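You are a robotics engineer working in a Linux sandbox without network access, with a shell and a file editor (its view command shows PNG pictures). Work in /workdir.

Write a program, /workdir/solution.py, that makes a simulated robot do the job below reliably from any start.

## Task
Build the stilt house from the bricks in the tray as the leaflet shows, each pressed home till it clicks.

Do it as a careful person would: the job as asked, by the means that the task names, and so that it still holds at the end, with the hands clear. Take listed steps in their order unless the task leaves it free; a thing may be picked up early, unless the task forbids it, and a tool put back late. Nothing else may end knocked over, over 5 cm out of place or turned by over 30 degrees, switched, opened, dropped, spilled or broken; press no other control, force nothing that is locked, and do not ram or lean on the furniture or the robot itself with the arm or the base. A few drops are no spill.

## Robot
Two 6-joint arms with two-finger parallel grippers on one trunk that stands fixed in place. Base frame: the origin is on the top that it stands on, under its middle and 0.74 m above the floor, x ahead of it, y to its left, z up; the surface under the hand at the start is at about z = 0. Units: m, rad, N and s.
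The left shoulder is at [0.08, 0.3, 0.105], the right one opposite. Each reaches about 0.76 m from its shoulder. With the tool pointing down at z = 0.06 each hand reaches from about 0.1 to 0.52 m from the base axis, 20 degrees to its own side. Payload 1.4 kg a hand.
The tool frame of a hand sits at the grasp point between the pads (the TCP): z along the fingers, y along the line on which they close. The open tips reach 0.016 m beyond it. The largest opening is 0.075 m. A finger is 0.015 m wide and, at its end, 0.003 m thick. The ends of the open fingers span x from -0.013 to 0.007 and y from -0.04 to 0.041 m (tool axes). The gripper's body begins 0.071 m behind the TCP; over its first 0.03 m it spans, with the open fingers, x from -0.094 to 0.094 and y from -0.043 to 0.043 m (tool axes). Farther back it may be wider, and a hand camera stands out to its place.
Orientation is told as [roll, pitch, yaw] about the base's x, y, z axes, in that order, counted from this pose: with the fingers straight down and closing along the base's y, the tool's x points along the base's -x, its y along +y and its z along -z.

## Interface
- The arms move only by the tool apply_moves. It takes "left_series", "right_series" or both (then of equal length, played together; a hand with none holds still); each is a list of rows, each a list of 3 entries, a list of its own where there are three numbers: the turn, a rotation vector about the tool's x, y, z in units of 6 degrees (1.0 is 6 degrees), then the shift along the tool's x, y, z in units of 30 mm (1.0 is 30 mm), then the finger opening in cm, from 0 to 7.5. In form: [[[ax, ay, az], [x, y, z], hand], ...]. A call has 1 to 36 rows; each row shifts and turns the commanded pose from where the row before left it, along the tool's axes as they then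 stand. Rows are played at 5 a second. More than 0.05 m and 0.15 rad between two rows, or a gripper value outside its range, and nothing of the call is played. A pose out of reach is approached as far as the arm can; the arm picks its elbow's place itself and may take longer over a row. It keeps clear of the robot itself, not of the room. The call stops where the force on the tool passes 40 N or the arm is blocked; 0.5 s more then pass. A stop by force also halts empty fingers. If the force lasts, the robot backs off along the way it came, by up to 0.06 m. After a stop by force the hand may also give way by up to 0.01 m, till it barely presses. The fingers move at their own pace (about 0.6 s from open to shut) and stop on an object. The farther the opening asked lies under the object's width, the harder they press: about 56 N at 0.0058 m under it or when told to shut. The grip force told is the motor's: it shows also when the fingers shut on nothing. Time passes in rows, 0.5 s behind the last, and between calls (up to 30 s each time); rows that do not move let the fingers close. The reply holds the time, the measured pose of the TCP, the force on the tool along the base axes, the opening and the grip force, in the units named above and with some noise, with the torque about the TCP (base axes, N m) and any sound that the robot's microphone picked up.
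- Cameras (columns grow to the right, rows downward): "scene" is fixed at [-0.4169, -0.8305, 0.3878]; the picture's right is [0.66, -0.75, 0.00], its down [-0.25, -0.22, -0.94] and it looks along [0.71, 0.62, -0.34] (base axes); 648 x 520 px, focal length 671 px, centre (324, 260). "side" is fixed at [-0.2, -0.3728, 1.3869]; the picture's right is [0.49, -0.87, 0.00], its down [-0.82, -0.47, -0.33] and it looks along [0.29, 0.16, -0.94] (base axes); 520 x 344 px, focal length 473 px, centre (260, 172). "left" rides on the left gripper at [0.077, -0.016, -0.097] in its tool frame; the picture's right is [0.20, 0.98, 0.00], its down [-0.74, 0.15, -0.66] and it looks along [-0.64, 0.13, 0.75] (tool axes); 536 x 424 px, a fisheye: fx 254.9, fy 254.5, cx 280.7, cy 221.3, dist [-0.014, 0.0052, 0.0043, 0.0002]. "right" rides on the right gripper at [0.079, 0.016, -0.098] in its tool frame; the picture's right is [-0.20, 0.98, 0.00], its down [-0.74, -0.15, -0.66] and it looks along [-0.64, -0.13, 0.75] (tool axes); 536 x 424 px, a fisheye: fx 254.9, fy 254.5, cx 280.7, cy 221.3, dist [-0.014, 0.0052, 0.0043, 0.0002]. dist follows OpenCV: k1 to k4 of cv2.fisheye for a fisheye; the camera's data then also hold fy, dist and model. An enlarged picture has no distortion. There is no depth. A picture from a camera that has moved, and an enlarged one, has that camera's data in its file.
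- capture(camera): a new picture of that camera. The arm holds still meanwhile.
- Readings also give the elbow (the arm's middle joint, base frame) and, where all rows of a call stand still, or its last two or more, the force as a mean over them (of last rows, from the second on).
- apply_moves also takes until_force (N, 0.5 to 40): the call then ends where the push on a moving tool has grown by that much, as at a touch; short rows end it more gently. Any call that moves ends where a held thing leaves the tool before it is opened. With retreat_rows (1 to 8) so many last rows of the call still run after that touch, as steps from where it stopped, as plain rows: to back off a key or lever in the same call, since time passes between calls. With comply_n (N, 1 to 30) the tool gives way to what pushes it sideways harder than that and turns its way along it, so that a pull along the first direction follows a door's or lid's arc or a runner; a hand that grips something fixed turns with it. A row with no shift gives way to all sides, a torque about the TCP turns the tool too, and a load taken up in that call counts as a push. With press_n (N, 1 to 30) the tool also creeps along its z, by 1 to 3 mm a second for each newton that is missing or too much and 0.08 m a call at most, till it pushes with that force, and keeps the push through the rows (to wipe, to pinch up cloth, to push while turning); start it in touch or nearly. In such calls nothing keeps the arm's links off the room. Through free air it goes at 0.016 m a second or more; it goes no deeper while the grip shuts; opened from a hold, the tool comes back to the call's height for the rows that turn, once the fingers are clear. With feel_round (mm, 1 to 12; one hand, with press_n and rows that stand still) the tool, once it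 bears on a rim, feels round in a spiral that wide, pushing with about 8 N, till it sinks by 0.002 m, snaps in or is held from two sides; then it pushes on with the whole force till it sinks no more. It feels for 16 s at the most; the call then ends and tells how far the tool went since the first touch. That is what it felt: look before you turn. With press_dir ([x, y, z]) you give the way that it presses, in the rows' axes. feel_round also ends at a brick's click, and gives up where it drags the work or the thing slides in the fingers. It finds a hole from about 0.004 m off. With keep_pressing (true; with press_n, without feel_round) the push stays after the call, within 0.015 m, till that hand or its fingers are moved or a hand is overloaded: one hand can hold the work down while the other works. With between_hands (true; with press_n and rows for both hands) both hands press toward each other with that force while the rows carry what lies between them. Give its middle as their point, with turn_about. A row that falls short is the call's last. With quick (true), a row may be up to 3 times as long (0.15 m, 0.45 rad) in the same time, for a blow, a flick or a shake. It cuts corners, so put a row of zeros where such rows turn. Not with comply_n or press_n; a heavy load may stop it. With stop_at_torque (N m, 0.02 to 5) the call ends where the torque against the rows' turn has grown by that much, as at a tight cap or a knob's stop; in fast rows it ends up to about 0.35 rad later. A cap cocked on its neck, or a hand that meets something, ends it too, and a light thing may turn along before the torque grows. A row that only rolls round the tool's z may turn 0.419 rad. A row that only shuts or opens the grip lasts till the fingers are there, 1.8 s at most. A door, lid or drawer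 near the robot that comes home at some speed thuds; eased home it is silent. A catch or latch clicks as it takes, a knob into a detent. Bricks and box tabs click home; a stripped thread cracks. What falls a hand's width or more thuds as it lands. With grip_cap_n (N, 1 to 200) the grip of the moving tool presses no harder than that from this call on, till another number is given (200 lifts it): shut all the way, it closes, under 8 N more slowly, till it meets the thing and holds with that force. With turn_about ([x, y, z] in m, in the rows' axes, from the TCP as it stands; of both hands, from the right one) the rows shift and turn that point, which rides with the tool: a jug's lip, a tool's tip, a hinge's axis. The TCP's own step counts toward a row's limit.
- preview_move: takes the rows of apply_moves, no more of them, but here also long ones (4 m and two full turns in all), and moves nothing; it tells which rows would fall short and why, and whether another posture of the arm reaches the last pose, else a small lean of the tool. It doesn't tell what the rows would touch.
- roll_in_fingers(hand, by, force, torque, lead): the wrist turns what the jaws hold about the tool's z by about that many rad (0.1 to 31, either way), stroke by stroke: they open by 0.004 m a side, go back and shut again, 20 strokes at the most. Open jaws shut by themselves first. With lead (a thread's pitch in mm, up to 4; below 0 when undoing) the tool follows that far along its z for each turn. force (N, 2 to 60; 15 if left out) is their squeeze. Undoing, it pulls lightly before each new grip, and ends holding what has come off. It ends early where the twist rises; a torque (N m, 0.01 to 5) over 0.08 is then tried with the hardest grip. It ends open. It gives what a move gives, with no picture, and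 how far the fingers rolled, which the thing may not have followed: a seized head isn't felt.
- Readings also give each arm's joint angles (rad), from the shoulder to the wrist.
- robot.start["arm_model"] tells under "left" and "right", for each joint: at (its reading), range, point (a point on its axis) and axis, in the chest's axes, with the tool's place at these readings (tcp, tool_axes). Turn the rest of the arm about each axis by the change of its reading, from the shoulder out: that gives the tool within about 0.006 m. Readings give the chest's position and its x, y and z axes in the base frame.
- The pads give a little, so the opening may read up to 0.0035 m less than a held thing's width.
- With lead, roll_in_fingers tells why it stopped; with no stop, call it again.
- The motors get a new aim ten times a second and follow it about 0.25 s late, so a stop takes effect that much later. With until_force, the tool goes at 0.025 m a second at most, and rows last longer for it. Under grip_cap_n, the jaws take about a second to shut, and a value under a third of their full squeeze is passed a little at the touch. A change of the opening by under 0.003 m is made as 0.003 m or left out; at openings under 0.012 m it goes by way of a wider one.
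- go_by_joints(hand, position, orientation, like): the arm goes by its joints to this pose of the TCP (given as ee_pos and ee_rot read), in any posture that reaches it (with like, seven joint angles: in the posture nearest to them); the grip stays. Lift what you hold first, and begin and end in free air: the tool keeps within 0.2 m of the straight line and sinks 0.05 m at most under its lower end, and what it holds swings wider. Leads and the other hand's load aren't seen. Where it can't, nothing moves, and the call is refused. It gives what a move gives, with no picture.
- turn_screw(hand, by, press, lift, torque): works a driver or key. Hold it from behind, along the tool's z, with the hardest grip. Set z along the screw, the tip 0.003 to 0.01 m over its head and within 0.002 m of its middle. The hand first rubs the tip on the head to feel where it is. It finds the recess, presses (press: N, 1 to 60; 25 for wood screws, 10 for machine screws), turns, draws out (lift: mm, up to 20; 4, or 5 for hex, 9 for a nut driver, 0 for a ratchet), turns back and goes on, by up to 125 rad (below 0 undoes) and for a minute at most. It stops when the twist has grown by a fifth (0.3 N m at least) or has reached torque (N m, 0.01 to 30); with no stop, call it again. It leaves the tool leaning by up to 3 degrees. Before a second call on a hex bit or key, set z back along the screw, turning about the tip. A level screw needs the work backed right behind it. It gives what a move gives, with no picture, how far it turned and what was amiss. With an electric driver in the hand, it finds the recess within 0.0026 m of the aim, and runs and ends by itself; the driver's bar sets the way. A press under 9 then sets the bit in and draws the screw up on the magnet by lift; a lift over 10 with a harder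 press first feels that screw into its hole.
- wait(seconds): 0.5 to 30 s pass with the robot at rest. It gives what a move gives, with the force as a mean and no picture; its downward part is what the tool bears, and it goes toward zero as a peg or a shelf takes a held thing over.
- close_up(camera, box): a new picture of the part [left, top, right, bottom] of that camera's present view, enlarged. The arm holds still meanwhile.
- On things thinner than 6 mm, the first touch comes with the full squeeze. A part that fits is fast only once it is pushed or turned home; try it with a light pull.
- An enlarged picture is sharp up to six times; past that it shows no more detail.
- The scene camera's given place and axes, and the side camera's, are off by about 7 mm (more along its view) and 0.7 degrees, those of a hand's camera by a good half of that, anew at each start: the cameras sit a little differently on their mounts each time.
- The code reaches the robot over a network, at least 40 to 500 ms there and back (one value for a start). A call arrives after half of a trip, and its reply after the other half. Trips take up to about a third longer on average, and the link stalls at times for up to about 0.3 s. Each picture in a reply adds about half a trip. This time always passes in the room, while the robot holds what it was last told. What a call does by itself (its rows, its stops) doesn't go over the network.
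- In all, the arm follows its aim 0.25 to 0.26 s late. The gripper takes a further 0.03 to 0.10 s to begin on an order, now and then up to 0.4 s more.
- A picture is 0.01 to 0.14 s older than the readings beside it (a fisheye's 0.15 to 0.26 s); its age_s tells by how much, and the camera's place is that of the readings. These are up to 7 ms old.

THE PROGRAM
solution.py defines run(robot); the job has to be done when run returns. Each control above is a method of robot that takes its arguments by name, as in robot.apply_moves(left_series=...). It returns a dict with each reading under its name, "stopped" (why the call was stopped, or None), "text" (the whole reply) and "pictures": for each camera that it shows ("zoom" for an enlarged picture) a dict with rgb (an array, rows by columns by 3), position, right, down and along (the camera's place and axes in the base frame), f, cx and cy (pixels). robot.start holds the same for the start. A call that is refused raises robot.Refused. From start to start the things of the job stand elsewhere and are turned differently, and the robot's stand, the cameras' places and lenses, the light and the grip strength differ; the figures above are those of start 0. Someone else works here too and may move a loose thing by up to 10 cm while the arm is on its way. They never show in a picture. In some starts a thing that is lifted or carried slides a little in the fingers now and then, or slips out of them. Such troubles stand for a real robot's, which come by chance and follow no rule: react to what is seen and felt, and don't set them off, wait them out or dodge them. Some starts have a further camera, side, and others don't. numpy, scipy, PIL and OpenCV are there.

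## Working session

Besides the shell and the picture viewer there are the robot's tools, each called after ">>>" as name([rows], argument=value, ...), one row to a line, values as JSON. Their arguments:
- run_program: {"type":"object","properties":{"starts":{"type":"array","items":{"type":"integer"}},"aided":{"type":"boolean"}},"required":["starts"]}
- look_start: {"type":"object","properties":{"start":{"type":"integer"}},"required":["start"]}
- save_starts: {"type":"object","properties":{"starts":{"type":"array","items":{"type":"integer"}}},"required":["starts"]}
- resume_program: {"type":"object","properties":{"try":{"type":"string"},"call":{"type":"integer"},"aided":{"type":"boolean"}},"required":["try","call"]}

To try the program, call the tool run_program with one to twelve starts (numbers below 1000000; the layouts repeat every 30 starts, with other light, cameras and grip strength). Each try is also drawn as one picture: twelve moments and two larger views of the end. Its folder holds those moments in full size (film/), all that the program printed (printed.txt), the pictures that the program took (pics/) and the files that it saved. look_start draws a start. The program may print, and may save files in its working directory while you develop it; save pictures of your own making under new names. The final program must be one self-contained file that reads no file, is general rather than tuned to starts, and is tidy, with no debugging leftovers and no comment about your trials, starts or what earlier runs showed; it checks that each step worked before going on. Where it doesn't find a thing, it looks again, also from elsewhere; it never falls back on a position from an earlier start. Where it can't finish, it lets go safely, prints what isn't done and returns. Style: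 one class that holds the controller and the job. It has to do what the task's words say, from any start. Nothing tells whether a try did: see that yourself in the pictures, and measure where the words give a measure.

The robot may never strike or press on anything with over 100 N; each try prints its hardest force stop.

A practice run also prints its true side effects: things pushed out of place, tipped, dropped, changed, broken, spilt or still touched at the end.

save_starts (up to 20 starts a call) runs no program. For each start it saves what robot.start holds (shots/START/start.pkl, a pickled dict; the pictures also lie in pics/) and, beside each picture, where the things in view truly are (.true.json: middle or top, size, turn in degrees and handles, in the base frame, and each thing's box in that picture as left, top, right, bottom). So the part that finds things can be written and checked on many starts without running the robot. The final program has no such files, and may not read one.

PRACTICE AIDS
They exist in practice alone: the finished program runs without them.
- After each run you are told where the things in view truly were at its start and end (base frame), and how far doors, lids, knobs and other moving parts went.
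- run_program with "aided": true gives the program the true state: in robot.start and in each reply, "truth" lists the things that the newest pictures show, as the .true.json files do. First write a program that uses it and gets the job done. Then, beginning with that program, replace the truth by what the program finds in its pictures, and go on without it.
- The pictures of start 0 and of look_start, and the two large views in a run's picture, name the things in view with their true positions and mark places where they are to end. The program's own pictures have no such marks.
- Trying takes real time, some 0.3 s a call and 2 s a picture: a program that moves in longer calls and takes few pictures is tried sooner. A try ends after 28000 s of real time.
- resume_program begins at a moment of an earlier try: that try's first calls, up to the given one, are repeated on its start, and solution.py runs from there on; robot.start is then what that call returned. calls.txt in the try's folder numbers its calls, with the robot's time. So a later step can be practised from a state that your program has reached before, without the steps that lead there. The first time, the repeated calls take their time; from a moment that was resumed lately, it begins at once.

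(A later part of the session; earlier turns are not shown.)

View /workdir/v/scene0.png

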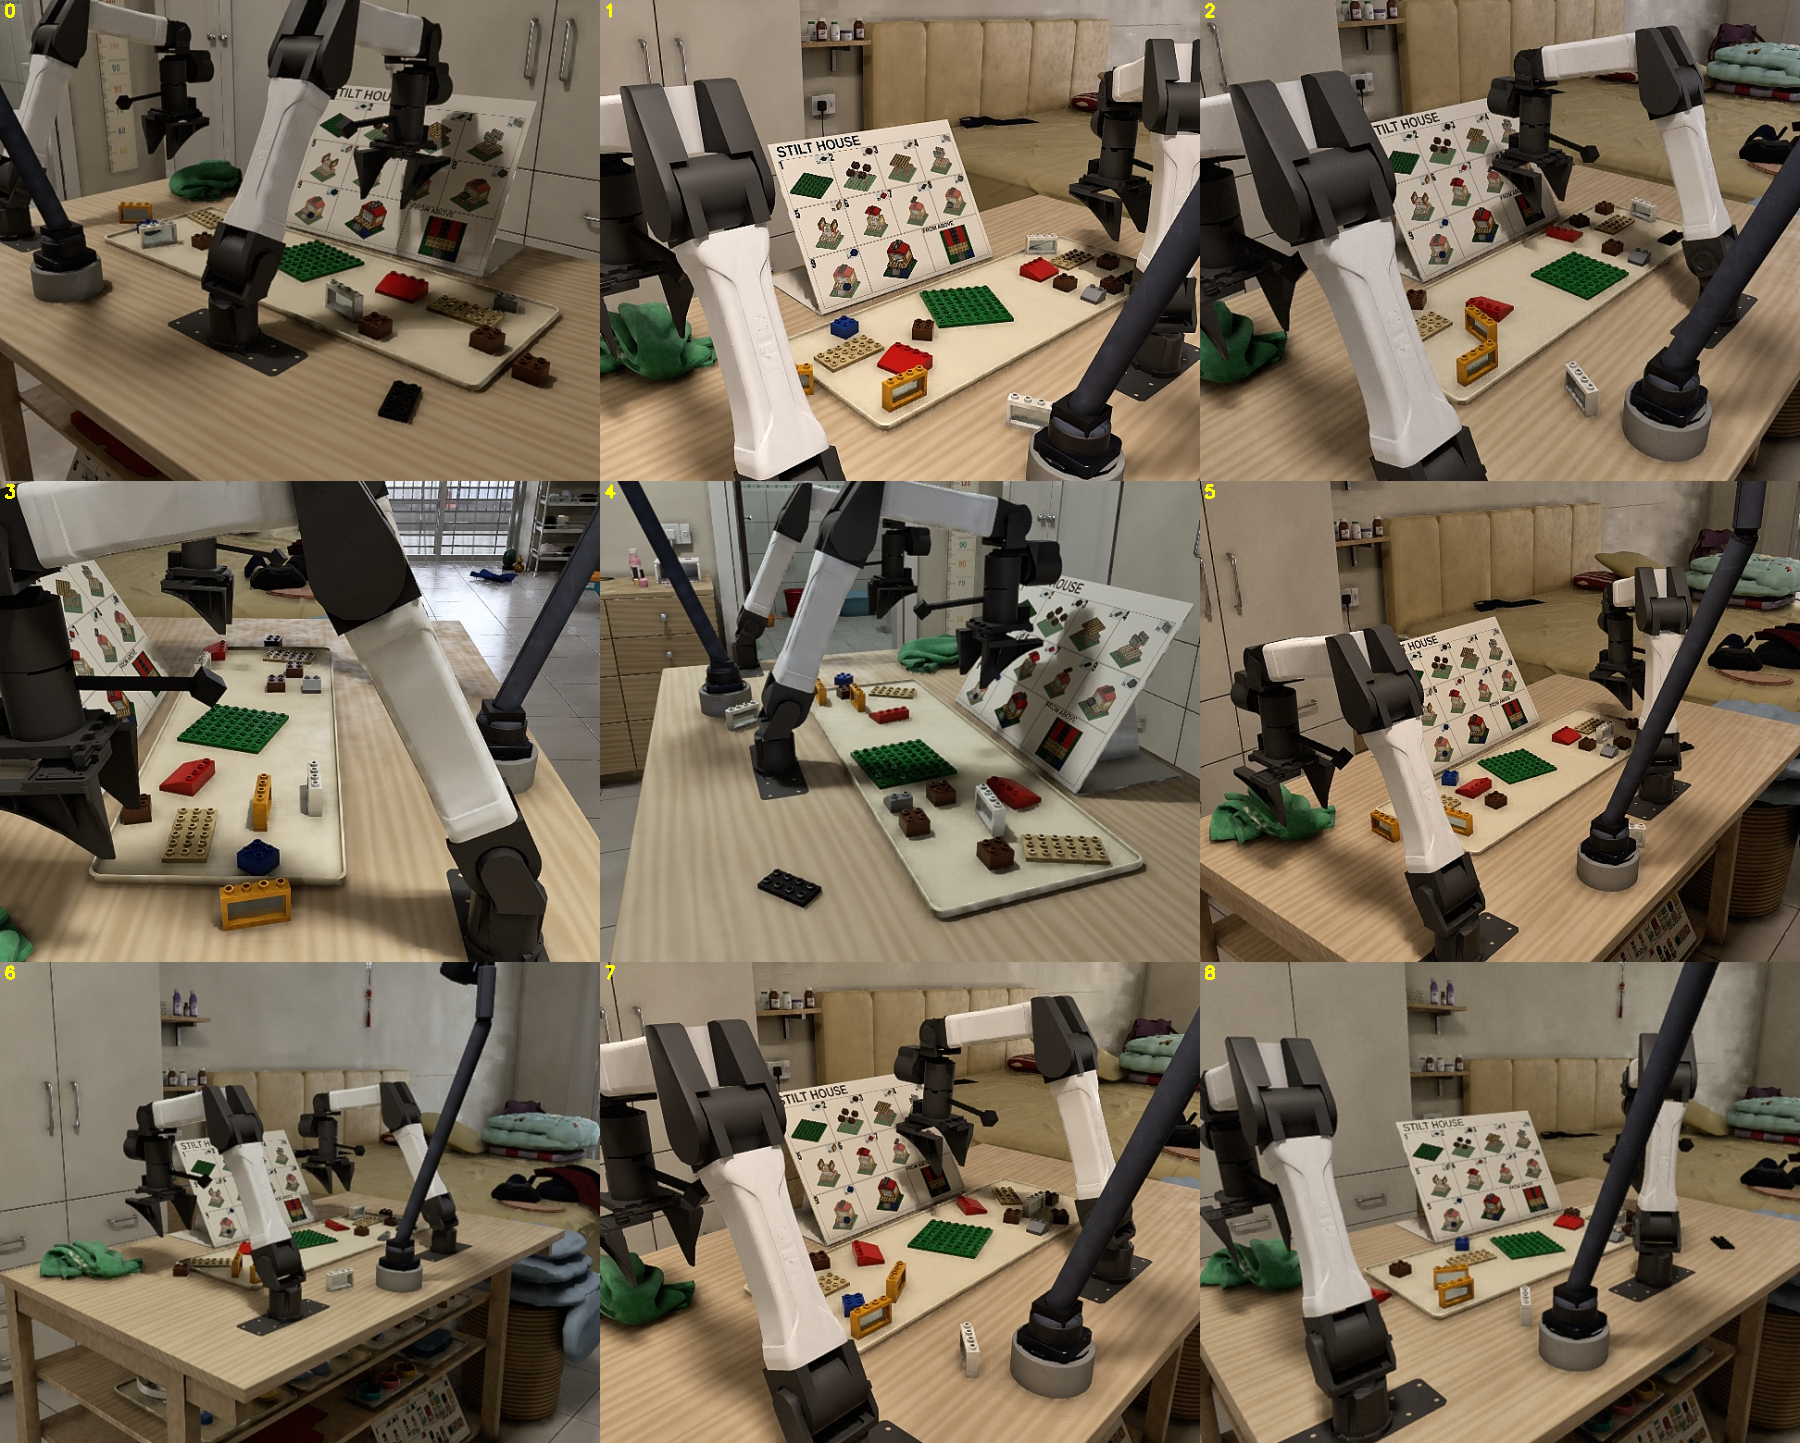

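```bash
cd /workdir; python3 - <<'E'
import json,glob,pickle
for s in range(30):
    th={}
    for c in ['side','scene','left','right']:
        try: d=json.load(open(f'shots/{s}/pics/000_{c}.true.json'))
        except Exception as e: print('no',c); continue
        for t in d['things']: th[(t['name'],tuple(t['centre']))]=t
    st=pickle.load(open(f'shots/{s}/start.pkl','rb'))
    print('---',s,len(th),st['left_ee_pos'],st['right_ee_pos'],st['chest position'],[k for k in st['pictures']], st['pictures']['side']['position'], st['pictures']['side']['rgb'].shape,st['pictures']['side']['f'],st['pictures']['left']['rgb'].shape,st['pictures']['left']['f'])
    print('  '+'; '.join(f"{k[0].split()[0]}{'S' if 'slop' in k[0] else ''} {t['centre'][0]:.2f},{t['centre'][1]:.2f},{t['foot_top_z'][0]*1000:.0f} y{t['yaw']:.0f}{' T%d'%t['tilt'] if t['tilt'] else ''}" for k,t in sorted(th.items())))
E
```

```text
--- 0 16 [0.397, 0.2946, 0.1146] [0.3981, -0.2945, 0.1217] [-0.0, -0.0001, 0.1049] ['scene', 'right', 'left', 'side'] [-0.2    -0.3728  1.3869] (344, 520, 3) 472.6 (424, 536, 3) 254.9
  beige 0.32,-0.49,4 y92; beige 0.35,0.09,4 y78; black 0.08,-0.54,0 y-162; blue 0.23,0.12,4 y104; brown 0.19,-0.43,4 y-92; brown 0.23,-0.62,0 y90; brown 0.25,-0.55,4 y-5; brown 0.25,-0.02,4 y84; green 0.32,-0.20,4 y77; greyS 0.38,-0.53,4 y14; redS 0.32,-0.39,4 y-177; redS 0.32,-0.04,4 y3; white 0.20,0.05,4 y159; white 0.20,-0.36,4 y-104; yellow 0.26,0.20,0 y-50; yellow 0.39,-0.01,4 y72
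--- 1 16 [0.3975, 0.2947, 0.1249] [0.2314, -0.5004, 0.1219] [0.0, -0.0, 0.1049] ['scene', 'right', 'left', 'side'] [ 0.4638 -0.1832  1.0846] (344, 520, 3) 472.6 (424, 536, 3) 254.9
  beige 0.37,-0.54,4 y92; beige 0.37,0.02,4 y-89; black 0.24,-0.56,4 y88; blue 0.43,-0.01,4 y-78; brown 0.24,-0.48,4 y-92; brown 0.30,-0.42,4 y92; brown 0.30,-0.57,4 y92; brown 0.34,-0.10,4 y39; green 0.36,-0.22,4 y150; greyS 0.24,-0.42,4 y91; redS 0.29,-0.02,4 y102; redS 0.37,-0.44,4 y-177; white 0.09,-0.05,0 y-154; white 0.43,-0.53,4 y52; yellow 0.23,0.04,4 y87; yellow 0.35,0.14,0 y56
--- 2 16 [0.3977, 0.2938, 0.1156] [0.3973, -0.2945, 0.1227] [0.0002, -0.0, 0.1052] ['scene', 'right', 'left', 'side'] [ 0.0882 -0.4679  1.0296] (344, 520, 3) 375.1 (424, 536, 3) 254.9
  beige 0.38,-0.51,4 y92; beige 0.38,0.05,4 y-90; black 0.25,-0.53,4 y88; blue 0.34,0.16,0 y-44; brown 0.31,-0.39,4 y92; brown 0.44,-0.56,4 y-3; brown 0.44,-0.46,4 y-18; brown 0.45,0.00,4 y125; green 0.30,-0.26,4 y-92; greyS 0.25,-0.39,4 y91; redS 0.34,-0.06,4 y-80; redS 0.43,-0.39,4 y-83; white 0.11,0.02,0 y151; white 0.35,-0.59,4 y-12; yellow 0.24,0.07,4 y87; yellow 0.30,0.00,4 y-12
--- 3 16 [0.398, 0.2944, 0.1185] [0.3978, -0.2954, 0.1249] [-0.0001, -0.0, 0.105] ['scene', 'right', 'left', 'side'] [0.0711 0.0029 1.0482] (344, 520, 3) 434.9 (424, 536, 3) 254.9
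  beige 0.30,-0.44,4 y170; beige 0.37,0.16,4 y-88; black 0.11,-0.43,0 y-15; blue 0.29,0.21,4 y55; brown 0.28,-0.35,4 y93; brown 0.31,-0.28,4 y93; brown 0.34,-0.53,0 y-99; brown 0.44,0.12,4 y-165; green 0.36,-0.12,4 y74; greyS 0.25,-0.28,4 y92; redS 0.40,0.04,4 y-16; redS 0.45,-0.46,4 y5; white 0.24,0.08,4 y-86; white 0.45,-0.33,4 y-92; yellow 0.28,0.29,0 y15; yellow 0.30,0.12,4 y-90
--- 4 16 [0.3978, 0.2942, 0.1215] [0.3979, -0.2946, 0.1219] [-0.0001, 0.0, 0.1051] ['scene', 'right', 'left', 'side'] [ 0.206  -0.2895  1.145 ] (344, 520, 3) 296.6 (424, 536, 3) 254.9
  beige 0.34,-0.03,4 y-32; beige 0.35,-0.65,4 y157; black 0.04,-0.61,0 y-49; blue 0.26,0.08,0 y43; brown 0.20,-0.54,4 y-90; brown 0.24,-0.02,4 y8; brown 0.26,-0.48,4 y93; brown 0.27,-0.64,4 y93; green 0.25,-0.36,4 y-85; greyS 0.20,-0.48,4 y92; redS 0.29,-0.16,4 y100; redS 0.36,-0.51,4 y10; white 0.03,-0.10,0 y-149; white 0.30,-0.56,4 y85; yellow 0.18,-0.03,4 y88; yellow 0.25,-0.08,4 y-90
--- 5 16 [0.3972, 0.2949, 0.1151] [0.2228, -0.5063, 0.1228] [0.0002, -0.0002, 0.1049] ['scene', 'right', 'left', 'side'] [0.5259 0.026  1.0518] (344, 520, 3) 458.9 (424, 536, 3) 254.9
  beige 0.37,-0.54,4 y92; beige 0.37,0.02,4 y-89; black 0.13,-0.56,0 y-113; blue 0.43,-0.09,4 y31; brown 0.24,-0.48,4 y-92; brown 0.28,-0.61,4 y-46; brown 0.29,-0.07,4 y84; brown 0.30,-0.42,4 y92; green 0.37,-0.23,4 y-107; greyS 0.24,-0.42,4 y91; redS 0.37,-0.44,4 y-177; redS 0.37,-0.09,4 y3; white 0.02,-0.10,0 y31; white 0.29,-0.50,4 y-89; yellow 0.29,0.06,4 y-172; yellow 0.38,0.14,0 y-4
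--- 6 16 [0.3975, 0.2945, 0.1153] [0.3981, -0.2953, 0.1224] [-0.0001, -0.0001, 0.105] ['scene', 'right', 'left', 'side'] [-0.0591 -0.2092  1.3993] (344, 520, 3) 472.6 (424, 536, 3) 254.9
  beige 0.37,-0.39,4 y92; beige 0.40,0.19,4 y46; black 0.24,-0.41,4 y88; blue 0.29,0.04,4 y-15; brown 0.30,-0.27,4 y92; brown 0.30,-0.42,4 y92; brown 0.39,-0.52,0 y-175; brown 0.40,0.28,0 y130; green 0.38,-0.12,4 y78; greyS 0.23,-0.27,4 y25; redS 0.40,-0.28,4 y-111; redS 0.40,0.06,4 y119; white 0.08,0.11,0 y76; white 0.43,-0.42,4 y93; yellow 0.23,0.19,4 y87; yellow 0.31,0.19,4 y128
--- 7 16 [0.3984, 0.2945, 0.1242] [0.3992, -0.2946, 0.1277] [-0.0001, -0.0, 0.1049] ['scene', 'right', 'left', 'side'] [ 0.4308 -0.3301  1.0655] (344, 520, 3) 397.2 (424, 536, 3) 254.9
  beige 0.37,0.07,4 y-89; beige 0.39,-0.49,4 y137; black 0.14,-0.53,0 y98; blue 0.28,0.07,4 y145; brown 0.23,-0.44,4 y40; brown 0.30,-0.52,4 y92; brown 0.30,-0.38,4 y-159; brown 0.44,0.01,4 y67; green 0.34,-0.23,4 y20; greyS 0.24,-0.37,4 y91; redS 0.40,-0.07,4 y-123; redS 0.40,-0.38,4 y-124; white 0.09,0.05,0 y135; white 0.29,-0.45,4 y-89; yellow 0.23,0.09,4 y87; yellow 0.28,-0.01,4 y-62
--- 8 16 [0.3981, 0.2942, 0.1188] [0.225, -0.5041, 0.1249] [-0.0, -0.0002, 0.105] ['scene', 'right', 'left', 'side'] [ 0.3073 -0.2258  1.1606] (344, 520, 3) 364.3 (424, 536, 3) 254.9
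  beige 0.36,-0.10,4 y85; beige 0.37,-0.54,4 y92; black 0.07,-0.59,0 y138; blue 0.43,-0.12,4 y-130; brown 0.24,-0.48,4 y-92; brown 0.30,-0.57,4 y92; brown 0.40,0.05,4 y-81; brown 0.43,-0.48,4 y-83; green 0.35,-0.24,4 y-109; greyS 0.24,-0.42,4 y91; redS 0.35,0.14,0 y-68; redS 0.38,-0.42,4 y100; white 0.12,-0.02,0 y138; white 0.29,-0.50,4 y-89; yellow 0.23,0.04,4 y87; yellow 0.29,0.01,4 y-117
--- 9 16 [0.3977, 0.2946, 0.1142] [0.3984, -0.2938, 0.1217] [0.0001, 0.0001, 0.105] ['scene', 'right', 'left', 'side'] [-0.0027 -0.2539  1.1221] (344, 520, 3) 472.6 (424, 536, 3) 254.9
  beige 0.31,-0.56,4 y91; beige 0.33,0.00,4 y-91; black 0.11,-0.63,0 y80; blue 0.39,-0.09,4 y-76; brown 0.19,-0.49,4 y-93; brown 0.25,-0.51,4 y99; brown 0.39,-0.51,4 y165; brown 0.39,0.04,4 y81; green 0.33,-0.25,4 y113; greyS 0.19,-0.43,4 y90; redS 0.25,-0.10,4 y-63; redS 0.32,-0.46,4 y-179; white 0.19,-0.07,4 y-89; white 0.36,-0.62,4 y-83; yellow 0.19,0.02,4 y86; yellow 0.25,-0.01,4 y-116
--- 10 16 [0.3979, 0.2946, 0.1174] [0.3984, -0.2948, 0.1225] [0.0002, 0.0001, 0.105] ['scene', 'right', 'left', 'side'] [-0.0666  0.2065  1.3339] (344, 520, 3) 472.6 (424, 536, 3) 254.9
  beige 0.37,0.12,4 y-89; beige 0.37,-0.48,4 y-5; black 0.14,-0.47,0 y-76; blue 0.43,0.07,4 y-175; brown 0.24,-0.32,4 y-82; brown 0.29,-0.51,4 y15; brown 0.43,0.02,4 y-32; brown 0.44,-0.39,4 y-86; green 0.37,-0.13,4 y132; greyS 0.27,-0.45,4 y101; redS 0.37,0.01,4 y3; redS 0.41,-0.33,4 y107; white 0.10,0.07,0 y154; white 0.31,-0.40,4 y-87; yellow 0.23,0.14,4 y87; yellow 0.28,0.06,4 y-126
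--- 11 16 [0.3975, 0.294, 0.1069] [0.3981, -0.295, 0.1289] [-0.0001, -0.0001, 0.105] ['scene', 'right', 'left', 'side'] [ 0.4072 -0.3981  1.397 ] (344, 520, 3) 430.2 (424, 536, 3) 254.9
  beige 0.37,-0.44,4 y92; beige 0.39,0.12,4 y-23; black 0.23,-0.48,4 y-78; blue 0.23,0.14,4 y-11; brown 0.24,-0.38,4 y-92; brown 0.30,-0.47,4 y92; brown 0.40,0.23,0 y-170; brown 0.43,-0.43,4 y-173; green 0.36,-0.16,4 y149; greyS 0.24,-0.32,4 y91; redS 0.36,-0.32,4 y-124; redS 0.43,-0.03,4 y-172; white 0.11,0.04,0 y-155; white 0.43,-0.50,4 y-85; yellow 0.28,0.24,0 y-27; yellow 0.36,0.02,4 y74
--- 12 16 [0.3981, 0.2947, 0.1144] [0.2339, -0.4974, 0.1221] [-0.0001, 0.0, 0.1049] ['scene', 'right', 'left', 'side'] [ 0.445  -0.195   1.1168] (344, 520, 3) 450.6 (424, 536, 3) 254.9
  beige 0.32,0.12,0 y179; beige 0.37,-0.54,4 y92; black 0.13,-0.58,0 y55; blue 0.43,0.01,4 y-33; brown 0.24,-0.51,4 y178; brown 0.38,0.04,4 y109; brown 0.43,-0.58,4 y111; brown 0.44,-0.51,4 y20; green 0.29,-0.22,4 y87; greyS 0.26,-0.43,4 y-27; redS 0.33,-0.06,4 y24; redS 0.37,-0.44,4 y-177; white 0.23,-0.05,4 y-88; white 0.30,-0.60,4 y36; yellow 0.23,0.04,4 y87; yellow 0.45,-0.06,4 y76
--- 13 16 [0.3979, 0.2939, 0.1152] [0.3972, -0.2946, 0.1225] [0.0, 0.0001, 0.1051] ['scene', 'right', 'left', 'side'] [-0.4565  1.069   1.0931] (344, 520, 3) 472.6 (424, 536, 3) 254.9
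  beige 0.37,-0.39,4 y92; beige 0.41,0.18,4 y118; black 0.24,-0.41,4 y88; blue 0.24,0.18,4 y-37; brown 0.28,0.08,4 y145; brown 0.30,-0.27,4 y92; brown 0.43,-0.31,4 y-8; brown 0.44,-0.38,4 y-165; green 0.36,-0.15,4 y139; greyS 0.24,-0.32,4 y-146; redS 0.37,-0.29,4 y-177; redS 0.37,0.06,4 y3; white 0.07,0.10,0 y-171; white 0.30,-0.39,4 y102; yellow 0.32,0.19,4 y-135; yellow 0.35,0.29,0 y-57
--- 14 16 [0.3976, 0.2948, 0.1244] [0.3981, -0.2943, 0.1221] [-0.0002, 0.0001, 0.1049] ['scene', 'right', 'left', 'side'] [ 0.3419 -0.5051  1.3718] (344, 520, 3) 455.7 (424, 536, 3) 254.9
  beige 0.33,0.23,0 y-174; beige 0.39,-0.45,4 y93; black 0.26,-0.46,4 y89; blue 0.45,0.08,4 y-178; brown 0.26,-0.39,4 y-90; brown 0.31,-0.48,4 y-84; brown 0.40,0.07,4 y-87; brown 0.42,-0.52,4 y2; green 0.31,-0.17,4 y-146; greyS 0.25,-0.32,4 y92; redS 0.36,-0.03,4 y90; redS 0.40,-0.33,4 y54; white 0.25,0.04,4 y56; white 0.31,-0.40,4 y-88; yellow 0.24,0.13,4 y89; yellow 0.43,0.18,4 y-16
--- 15 16 [0.3974, 0.2946, 0.1219] [0.2644, -0.4688, 0.1246] [0.0, 0.0, 0.1048] ['scene', 'right', 'left', 'side'] [-0.0145 -0.0111  1.0392] (344, 520, 3) 472.6 (424, 536, 3) 254.9
  beige 0.32,0.12,4 y-89; beige 0.34,-0.47,4 y-46; black 0.19,-0.46,4 y88; blue 0.39,0.09,4 y-145; brown 0.18,-0.37,4 y-58; brown 0.24,0.01,4 y-51; brown 0.25,-0.33,4 y92; brown 0.25,-0.48,4 y92; green 0.32,-0.21,4 y12; greyS 0.19,-0.32,4 y91; redS 0.34,-0.34,4 y20; redS 0.35,-0.01,4 y-109; white 0.07,0.10,0 y146; white 0.24,-0.40,4 y-89; yellow 0.22,0.11,4 y7; yellow 0.25,0.24,0 y-45
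--- 16 16 [0.397, 0.2942, 0.1144] [0.2605, -0.474, 0.122] [0.0001, 0.0001, 0.1049] ['scene', 'right', 'left', 'side'] [0.0679 0.0739 1.0429] (344, 520, 3) 409.8 (424, 536, 3) 254.9
  beige 0.37,-0.49,4 y92; beige 0.41,0.07,4 y-123; black 0.24,-0.51,4 y88; blue 0.36,0.19,0 y16; brown 0.26,-0.57,4 y90; brown 0.31,-0.55,4 y-11; brown 0.43,-0.54,4 y-12; brown 0.43,0.20,0 y171; green 0.33,-0.24,4 y14; greyS 0.24,-0.37,4 y91; redS 0.41,-0.07,4 y161; redS 0.42,-0.37,4 y-114; white 0.24,0.01,4 y-150; white 0.29,-0.45,4 y-89; yellow 0.29,-0.01,4 y-88; yellow 0.30,0.08,4 y16
--- 17 16 [0.3978, 0.2941, 0.1243] [0.3975, -0.2948, 0.1218] [0.0001, 0.0, 0.1051] ['scene', 'right', 'left', 'side'] [-0.2108 -0.8662  1.1369] (344, 520, 3) 472.6 (424, 536, 3) 254.9
  beige 0.39,0.08,4 y-77; beige 0.40,-0.47,4 y135; black 0.15,-0.44,0 y77; blue 0.37,0.24,0 y-1; brown 0.24,-0.38,4 y-92; brown 0.28,-0.32,4 y175; brown 0.30,0.00,4 y88; brown 0.41,-0.58,0 y104; green 0.34,-0.19,4 y33; greyS 0.43,-0.36,4 y155; redS 0.37,-0.34,4 y-177; redS 0.40,-0.02,4 y-12; white 0.23,0.05,4 y76; white 0.29,-0.40,4 y-89; yellow 0.29,0.25,0 y108; yellow 0.29,0.08,4 y-91
--- 18 16 [0.3979, 0.2939, 0.1143] [0.3983, -0.295, 0.1219] [0.0, 0.0001, 0.1048] ['scene', 'right', 'left', 'side'] [ 0.3142 -0.3209  1.4477] (344, 520, 3) 434.2 (424, 536, 3) 254.9
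  beige 0.37,-0.44,4 y92; beige 0.37,0.12,4 y-89; black 0.13,-0.47,0 y-89; blue 0.43,0.09,4 y44; brown 0.29,-0.40,4 y142; brown 0.30,0.00,4 y88; brown 0.35,-0.59,0 y-140; brown 0.43,-0.45,4 y-139; green 0.33,-0.17,4 y54; greyS 0.31,-0.49,4 y90; redS 0.40,-0.01,4 y145; redS 0.42,-0.31,4 y-12; white 0.12,0.09,0 y-29; white 0.34,-0.34,4 y-152; yellow 0.28,0.24,0 y-104; yellow 0.29,0.15,4 y45
--- 19 16 [0.3979, 0.2944, 0.1153] [0.2237, -0.5055, 0.1224] [-0.0, -0.0002, 0.1049] ['scene', 'right', 'left', 'side'] [-0.0061  0.085   1.0608] (344, 520, 3) 422.0 (424, 536, 3) 254.9
  beige 0.32,-0.52,4 y92; beige 0.36,0.05,4 y-80; black 0.19,-0.53,4 y88; blue 0.28,0.04,4 y-65; brown 0.20,-0.41,4 y142; brown 0.24,-0.03,4 y-70; brown 0.26,-0.55,4 y92; brown 0.30,-0.42,4 y-106; green 0.27,-0.29,4 y20; greyS 0.39,-0.46,4 y-98; redS 0.32,-0.06,4 y3; redS 0.39,-0.56,4 y-179; white 0.09,0.06,0 y-126; white 0.25,-0.47,4 y-90; yellow 0.22,0.04,4 y-51; yellow 0.30,0.17,0 y133 T90
--- 20 16 [0.3979, 0.2951, 0.1142] [0.3974, -0.2947, 0.122] [-0.0001, 0.0, 0.1052] ['scene', 'right', 'left', 'side'] [ 0.4371 -0.0292  1.3957] (344, 520, 3) 472.6 (424, 536, 3) 254.9
  beige 0.39,0.15,4 y-89; beige 0.42,-0.45,4 y177; black 0.25,-0.42,4 y88; blue 0.32,0.26,0 y-10; brown 0.24,-0.34,4 y-57; brown 0.30,0.02,4 y113; brown 0.31,-0.29,4 y92; brown 0.33,-0.45,4 y-39; green 0.38,-0.19,4 y90; greyS 0.39,-0.38,4 y-97; redS 0.38,-0.30,4 y-178; redS 0.42,0.04,4 y76; white 0.10,0.13,0 y41; white 0.31,-0.36,4 y-89; yellow 0.25,0.17,4 y87; yellow 0.31,0.14,4 y-132
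--- 21 16 [0.3966, 0.2947, 0.1147] [0.2223, -0.5067, 0.122] [-0.0001, 0.0001, 0.1049] ['scene', 'right', 'left', 'side'] [ 0.0391 -0.0339  1.1071] (344, 520, 3) 466.4 (424, 536, 3) 254.9
  beige 0.37,-0.54,4 y92; beige 0.41,0.04,4 y70; black 0.14,-0.60,0 y133; blue 0.29,-0.05,4 y120; brown 0.28,-0.47,4 y4; brown 0.31,-0.12,4 y-149; brown 0.44,-0.54,4 y33; brown 0.44,-0.44,4 y-80; green 0.30,-0.22,4 y179; greyS 0.24,-0.42,4 y91; redS 0.35,-0.43,4 y23; redS 0.39,-0.07,4 y-133; white 0.10,-0.03,0 y54; white 0.40,-0.62,4 y-165; yellow 0.29,0.05,4 y53; yellow 0.32,0.13,0 y-21
--- 22 16 [0.3978, 0.2943, 0.1142] [0.3986, -0.2948, 0.1218] [-0.0001, -0.0001, 0.1051] ['scene', 'right', 'left', 'side'] [ 0.481  -0.3688  1.4183] (344, 520, 3) 469.3 (424, 536, 3) 254.9
  beige 0.37,-0.44,4 y92; beige 0.37,0.12,4 y-89; black 0.24,-0.49,4 y155; blue 0.30,0.16,4 y-94; brown 0.30,-0.32,4 y92; brown 0.30,0.00,4 y88; brown 0.30,-0.57,0 y-156; brown 0.40,-0.57,0 y-178; green 0.28,-0.20,4 y171; greyS 0.24,-0.32,4 y91; redS 0.37,-0.34,4 y-177; redS 0.42,0.01,4 y68; white 0.23,0.05,4 y-88; white 0.44,-0.34,4 y106; yellow 0.30,0.08,4 y45; yellow 0.38,0.24,0 y-159
--- 23 16 [0.3973, 0.2948, 0.1159] [0.3975, -0.2944, 0.1222] [-0.0001, 0.0, 0.105] ['scene', 'right', 'left', 'side'] [-0.0911 -0.0033  1.0067] (344, 520, 3) 472.6 (424, 536, 3) 254.9
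  beige 0.32,-0.39,4 y92; beige 0.32,0.17,4 y-89; black 0.19,-0.42,4 y54; blue 0.39,0.15,4 y-62; brown 0.19,-0.33,4 y-92; brown 0.25,-0.27,4 y92; brown 0.26,0.08,4 y85; brown 0.39,-0.43,4 y90; green 0.32,-0.12,4 y85; greyS 0.18,-0.28,4 y25; redS 0.32,-0.29,4 y-177; redS 0.32,0.06,4 y3; white 0.20,0.17,4 y-121; white 0.38,-0.30,4 y-114; yellow 0.37,0.29,0 y-60; yellow 0.39,0.06,4 y-106
--- 24 16 [0.397, 0.2943, 0.1143] [0.3978, -0.2952, 0.1217] [-0.0001, -0.0001, 0.105] ['scene', 'right', 'left', 'side'] [ 0.1956 -0.544   1.389 ] (344, 520, 3) 472.6 (424, 536, 3) 254.9
  beige 0.25,0.08,4 y-44; beige 0.68,-0.30,4 y124; black 0.57,-0.42,4 y133; blue 0.34,0.07,4 y-110; brown 0.29,-0.06,4 y133; brown 0.54,-0.31,4 y92; brown 0.61,-0.19,4 y6; brown 0.76,-0.42,0 y-149; green 0.35,-0.14,4 y39; greyS 0.65,-0.39,4 y5; redS 0.33,0.00,4 y48; redS 0.57,-0.25,4 y-132; white 0.09,-0.12,0 y-128; white 0.48,-0.44,0 y143; yellow 0.20,0.01,4 y113; yellow 0.40,0.03,4 y117
--- 25 16 [0.3988, 0.2949, 0.1136] [0.3979, -0.2949, 0.1219] [0.0, 0.0001, 0.1051] ['scene', 'right', 'left', 'side'] [-0.15   -0.2399  1.4885] (344, 520, 3) 472.6 (424, 536, 3) 254.9
  beige 0.32,-0.59,4 y92; beige 0.32,-0.07,4 y177; black 0.05,-0.61,0 y-69; blue 0.28,0.08,0 y-86; brown 0.19,-0.53,4 y-92; brown 0.25,-0.62,4 y92; brown 0.38,-0.18,4 y-81; brown 0.38,-0.58,4 y67; green 0.28,-0.34,4 y-102; greyS 0.38,-0.66,4 y-29; redS 0.27,-0.17,4 y-78; redS 0.33,-0.47,4 y-85; white -0.01,-0.11,0 y168; white 0.34,-0.74,0 y179; yellow 0.18,-0.01,4 y87; yellow 0.22,-0.11,4 y-158
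--- 26 16 [0.3969, 0.2942, 0.1134] [0.3983, -0.2947, 0.1215] [-0.0002, 0.0001, 0.1049] ['scene', 'right', 'left', 'side'] [ 0.2348 -0.3072  1.1097] (344, 520, 3) 308.7 (424, 536, 3) 254.9
  beige 0.33,0.11,4 y3; beige 0.37,-0.49,4 y92; black 0.22,-0.55,4 y91; blue 0.44,0.07,4 y152; brown 0.24,-0.43,4 y-92; brown 0.28,-0.51,4 y-62; brown 0.43,-0.51,4 y155; brown 0.43,-0.07,4 y-22; green 0.34,-0.21,4 y-112; greyS 0.31,-0.41,4 y180; redS 0.36,-0.04,4 y165; redS 0.37,-0.39,4 y-177; white 0.11,0.03,0 y117; white 0.34,-0.62,0 y148; yellow 0.29,0.03,4 y-91; yellow 0.31,0.19,0 y-135
--- 27 16 [0.3976, 0.2947, 0.1143] [0.3977, -0.2945, 0.1219] [-0.0001, 0.0001, 0.1049] ['scene', 'right', 'left', 'side'] [-0.0654  0.0231  0.982 ] (344, 520, 3) 472.6 (424, 536, 3) 254.9
  beige 0.37,-0.34,4 y92; beige 0.43,0.10,4 y90; black 0.24,-0.36,4 y88; blue 0.28,0.24,4 y11; brown 0.29,-0.32,4 y-121; brown 0.30,-0.22,4 y92; brown 0.30,-0.37,4 y92; brown 0.34,0.27,4 y-149; green 0.35,-0.10,4 y-25; greyS 0.24,-0.22,4 y91; redS 0.35,0.17,4 y7; redS 0.37,-0.24,4 y-177; white 0.07,0.14,0 y83; white 0.44,-0.28,4 y-69; yellow 0.27,0.34,0 y71; yellow 0.37,0.33,0 y91
--- 28 16 [0.3981, 0.294, 0.1244] [0.3982, -0.2959, 0.1266] [-0.0001, 0.0, 0.1051] ['scene', 'right', 'left', 'side'] [0.2377 0.1953 1.0083] (344, 520, 3) 364.9 (424, 536, 3) 254.9
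  beige 0.40,0.12,4 y170; beige 0.40,-0.46,4 y-16; black 0.24,-0.46,4 y88; blue 0.26,0.12,4 y-159; brown 0.18,-0.44,0 y90; brown 0.28,0.23,0 y-120; brown 0.29,-0.34,4 y-99; brown 0.43,-0.37,4 y-7; green 0.36,-0.19,4 y127; greyS 0.24,-0.32,4 y91; redS 0.37,-0.34,4 y-177; redS 0.37,0.01,4 y3; white 0.09,0.06,0 y-175; white 0.27,-0.52,4 y-11; yellow 0.30,0.02,4 y36; yellow 0.41,0.24,0 y-19
--- 29 16 [0.3975, 0.2945, 0.1193] [0.3981, -0.2952, 0.1219] [-0.0, -0.0001, 0.1052] ['scene', 'right', 'left', 'side'] [ 0.5098 -0.5394  1.3289] (344, 520, 3) 464.8 (424, 536, 3) 254.9
  beige 0.29,0.24,0 y-89; beige 0.39,-0.45,4 y93; black 0.10,-0.45,0 y177; blue 0.35,0.08,4 y167; brown 0.26,-0.39,4 y-91; brown 0.32,-0.48,4 y92; brown 0.42,0.12,4 y-44; brown 0.44,-0.47,4 y-114; green 0.30,-0.18,4 y162; greyS 0.26,-0.33,4 y92; redS 0.41,-0.35,4 y-14; redS 0.42,-0.03,4 y-123; white 0.16,0.10,0 y16; white 0.34,-0.34,4 y100; yellow 0.24,0.12,4 y88; yellow 0.31,0.14,4 y-147
```

View /workdir/v/scene1.png

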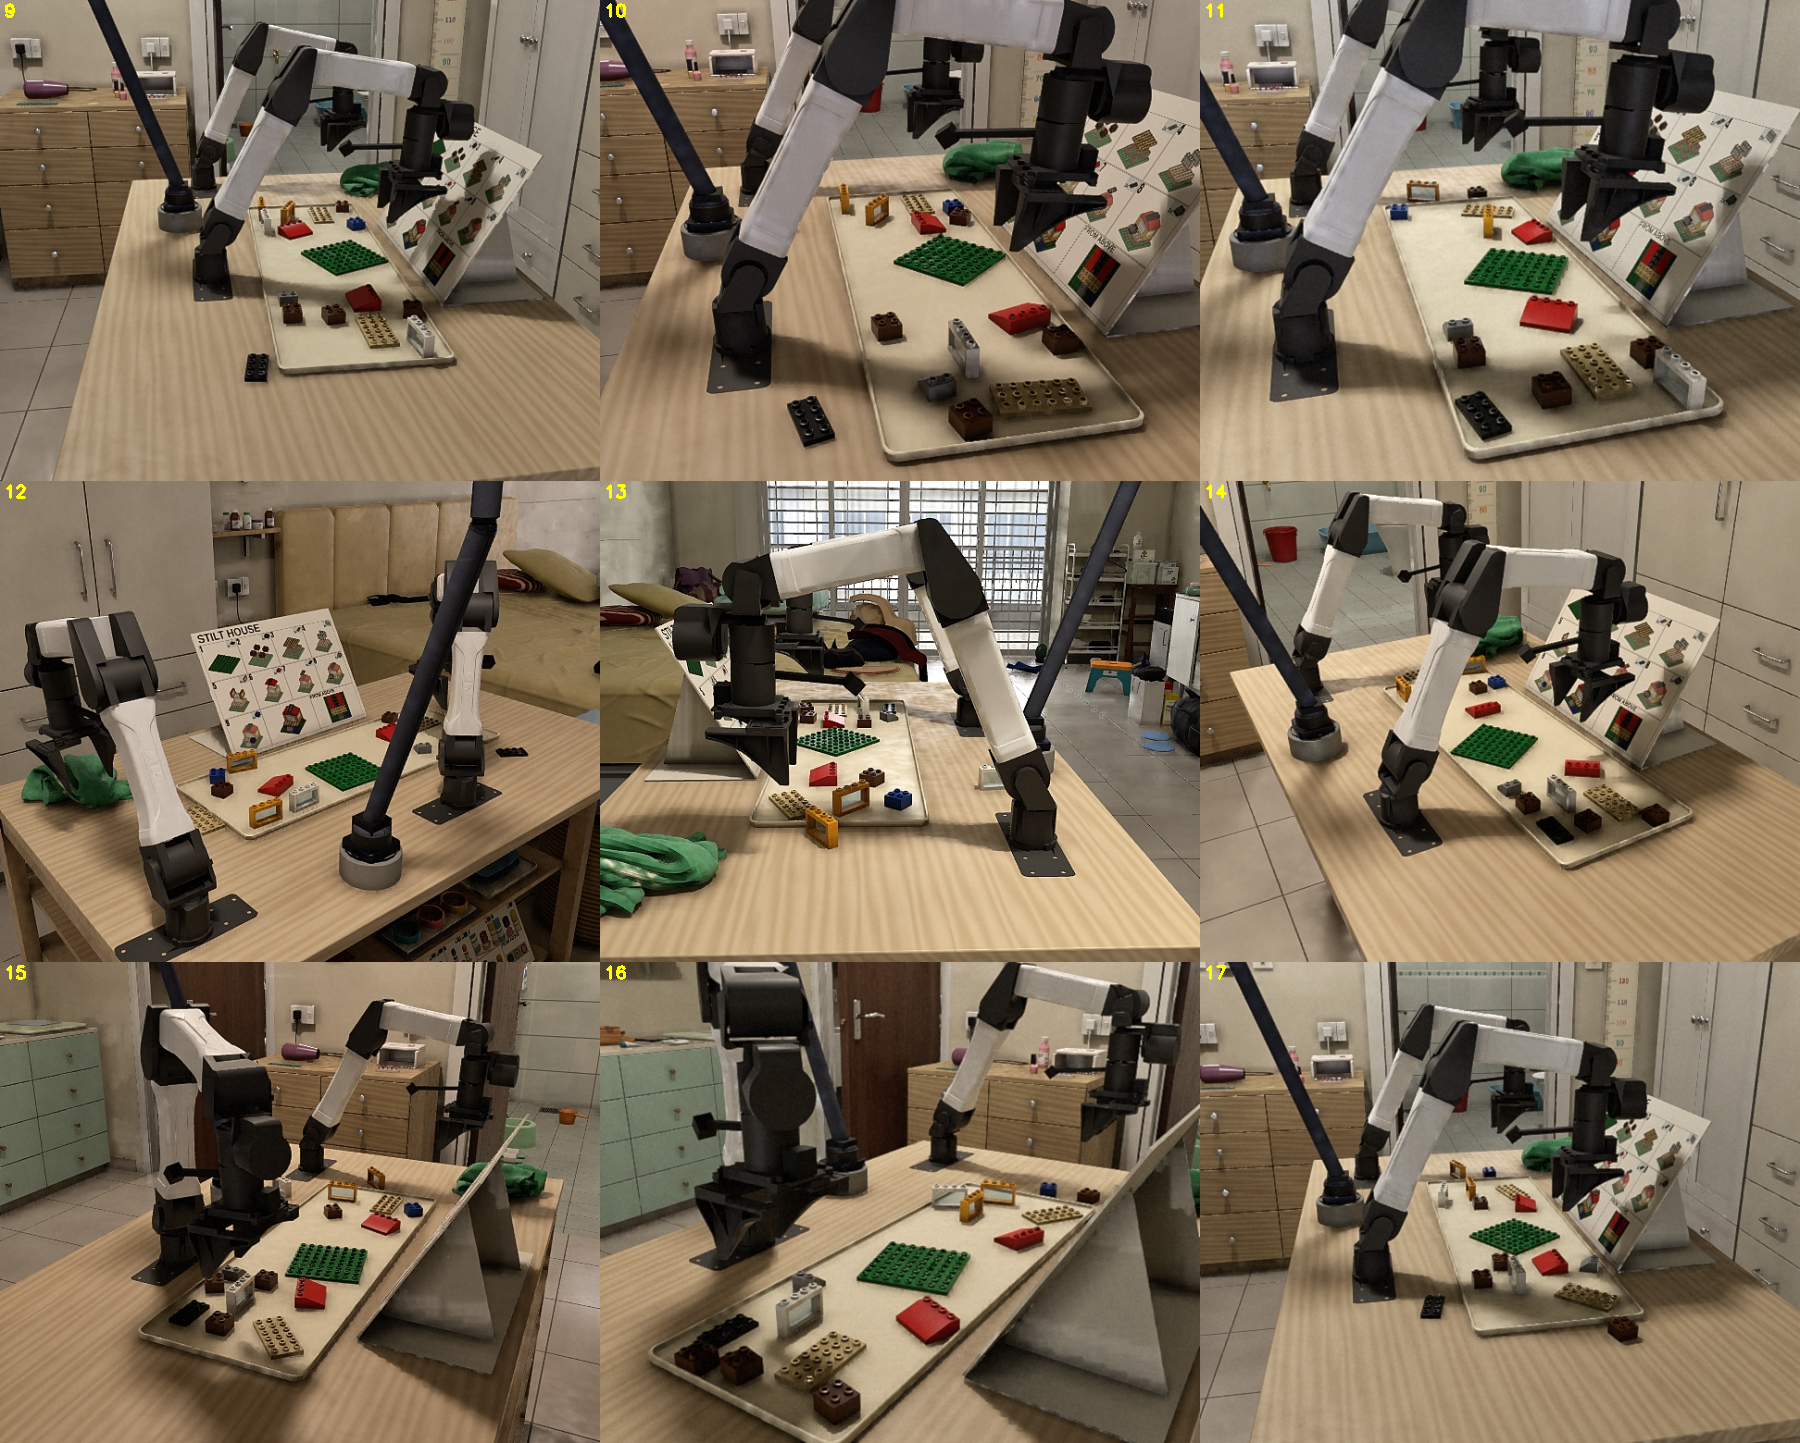

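View /workdir/v/scene2.png

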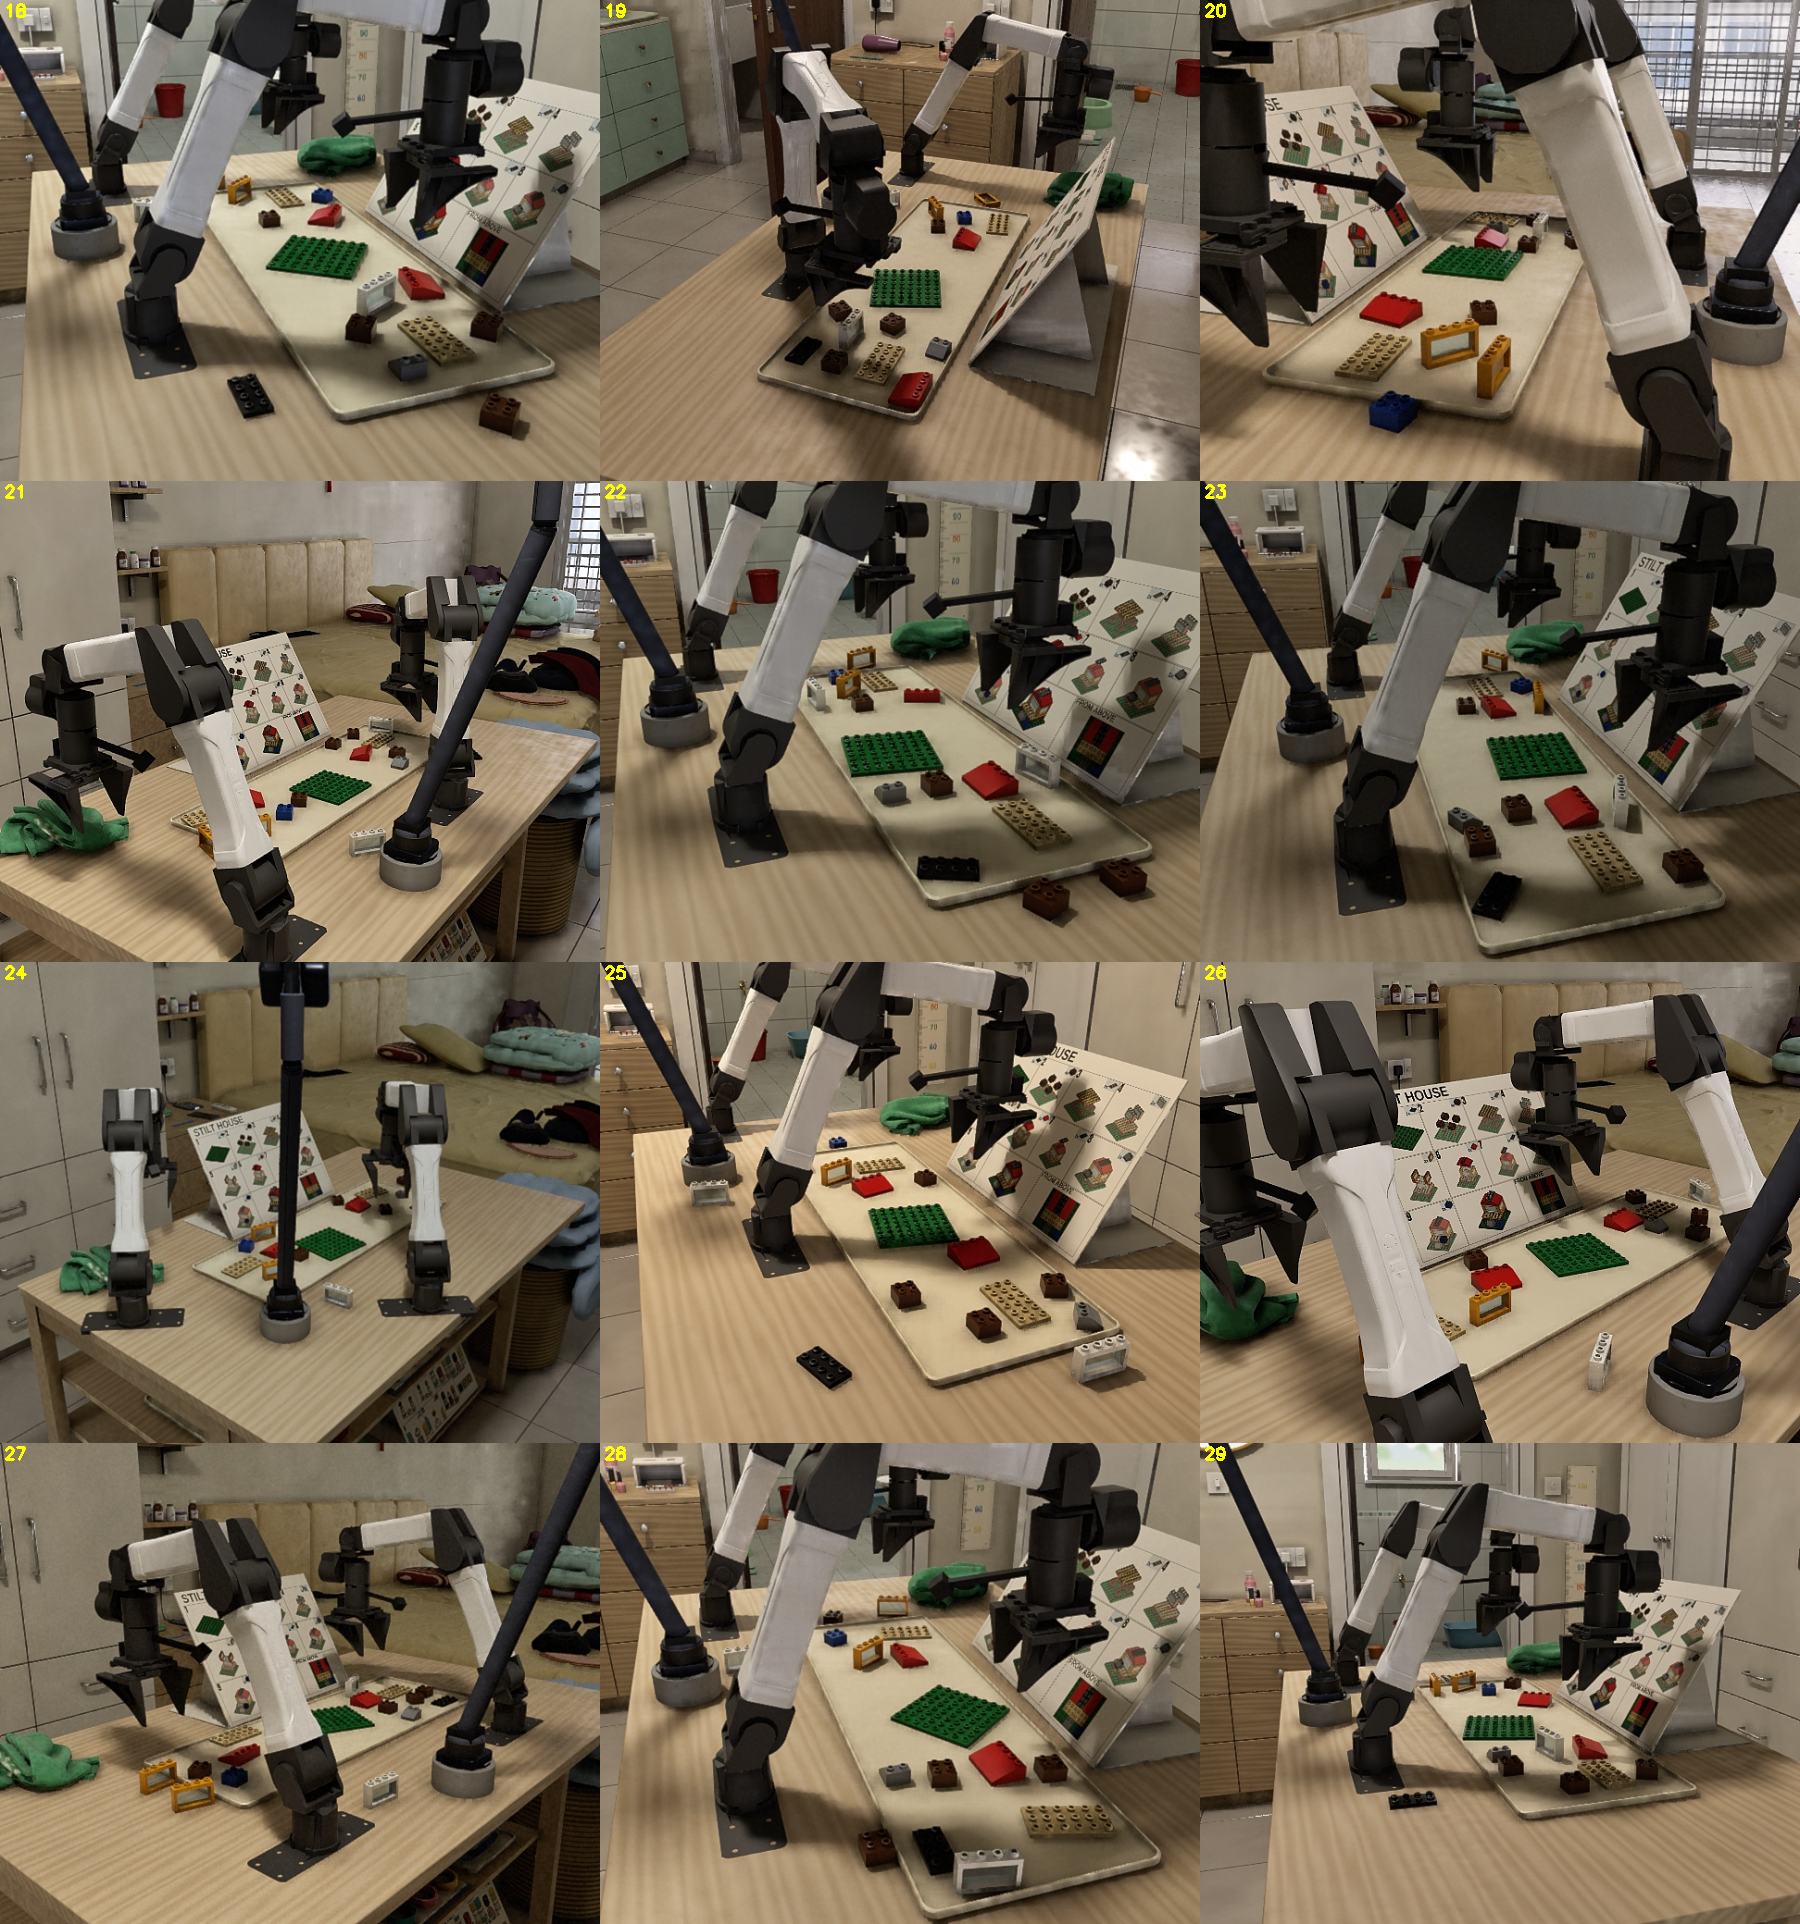

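```bash
cd /workdir; cat > solution.py <<'E'
import numpy as np, cv2
def run(robot):
    print([a for a in dir(robot) if not a.startswith('_')])
    k=0
    # leaflet in scene camera of start 1
    for box in [(175,120,435,345),(180,150,290,240),(260,135,380,235),(195,205,300,290),(290,180,400,270),(210,260,320,340),(320,225,430,310),(290,245,360,305),(355,235,425,295)]:
        r=robot.close_up(camera='scene',box=list(box))
        p=r['pictures']['zoom']
        print(r['text'][:300], p['rgb'].shape,{a:b for a,b in p.items() if a!='rgb'})
E
```

```text
(no output)
```

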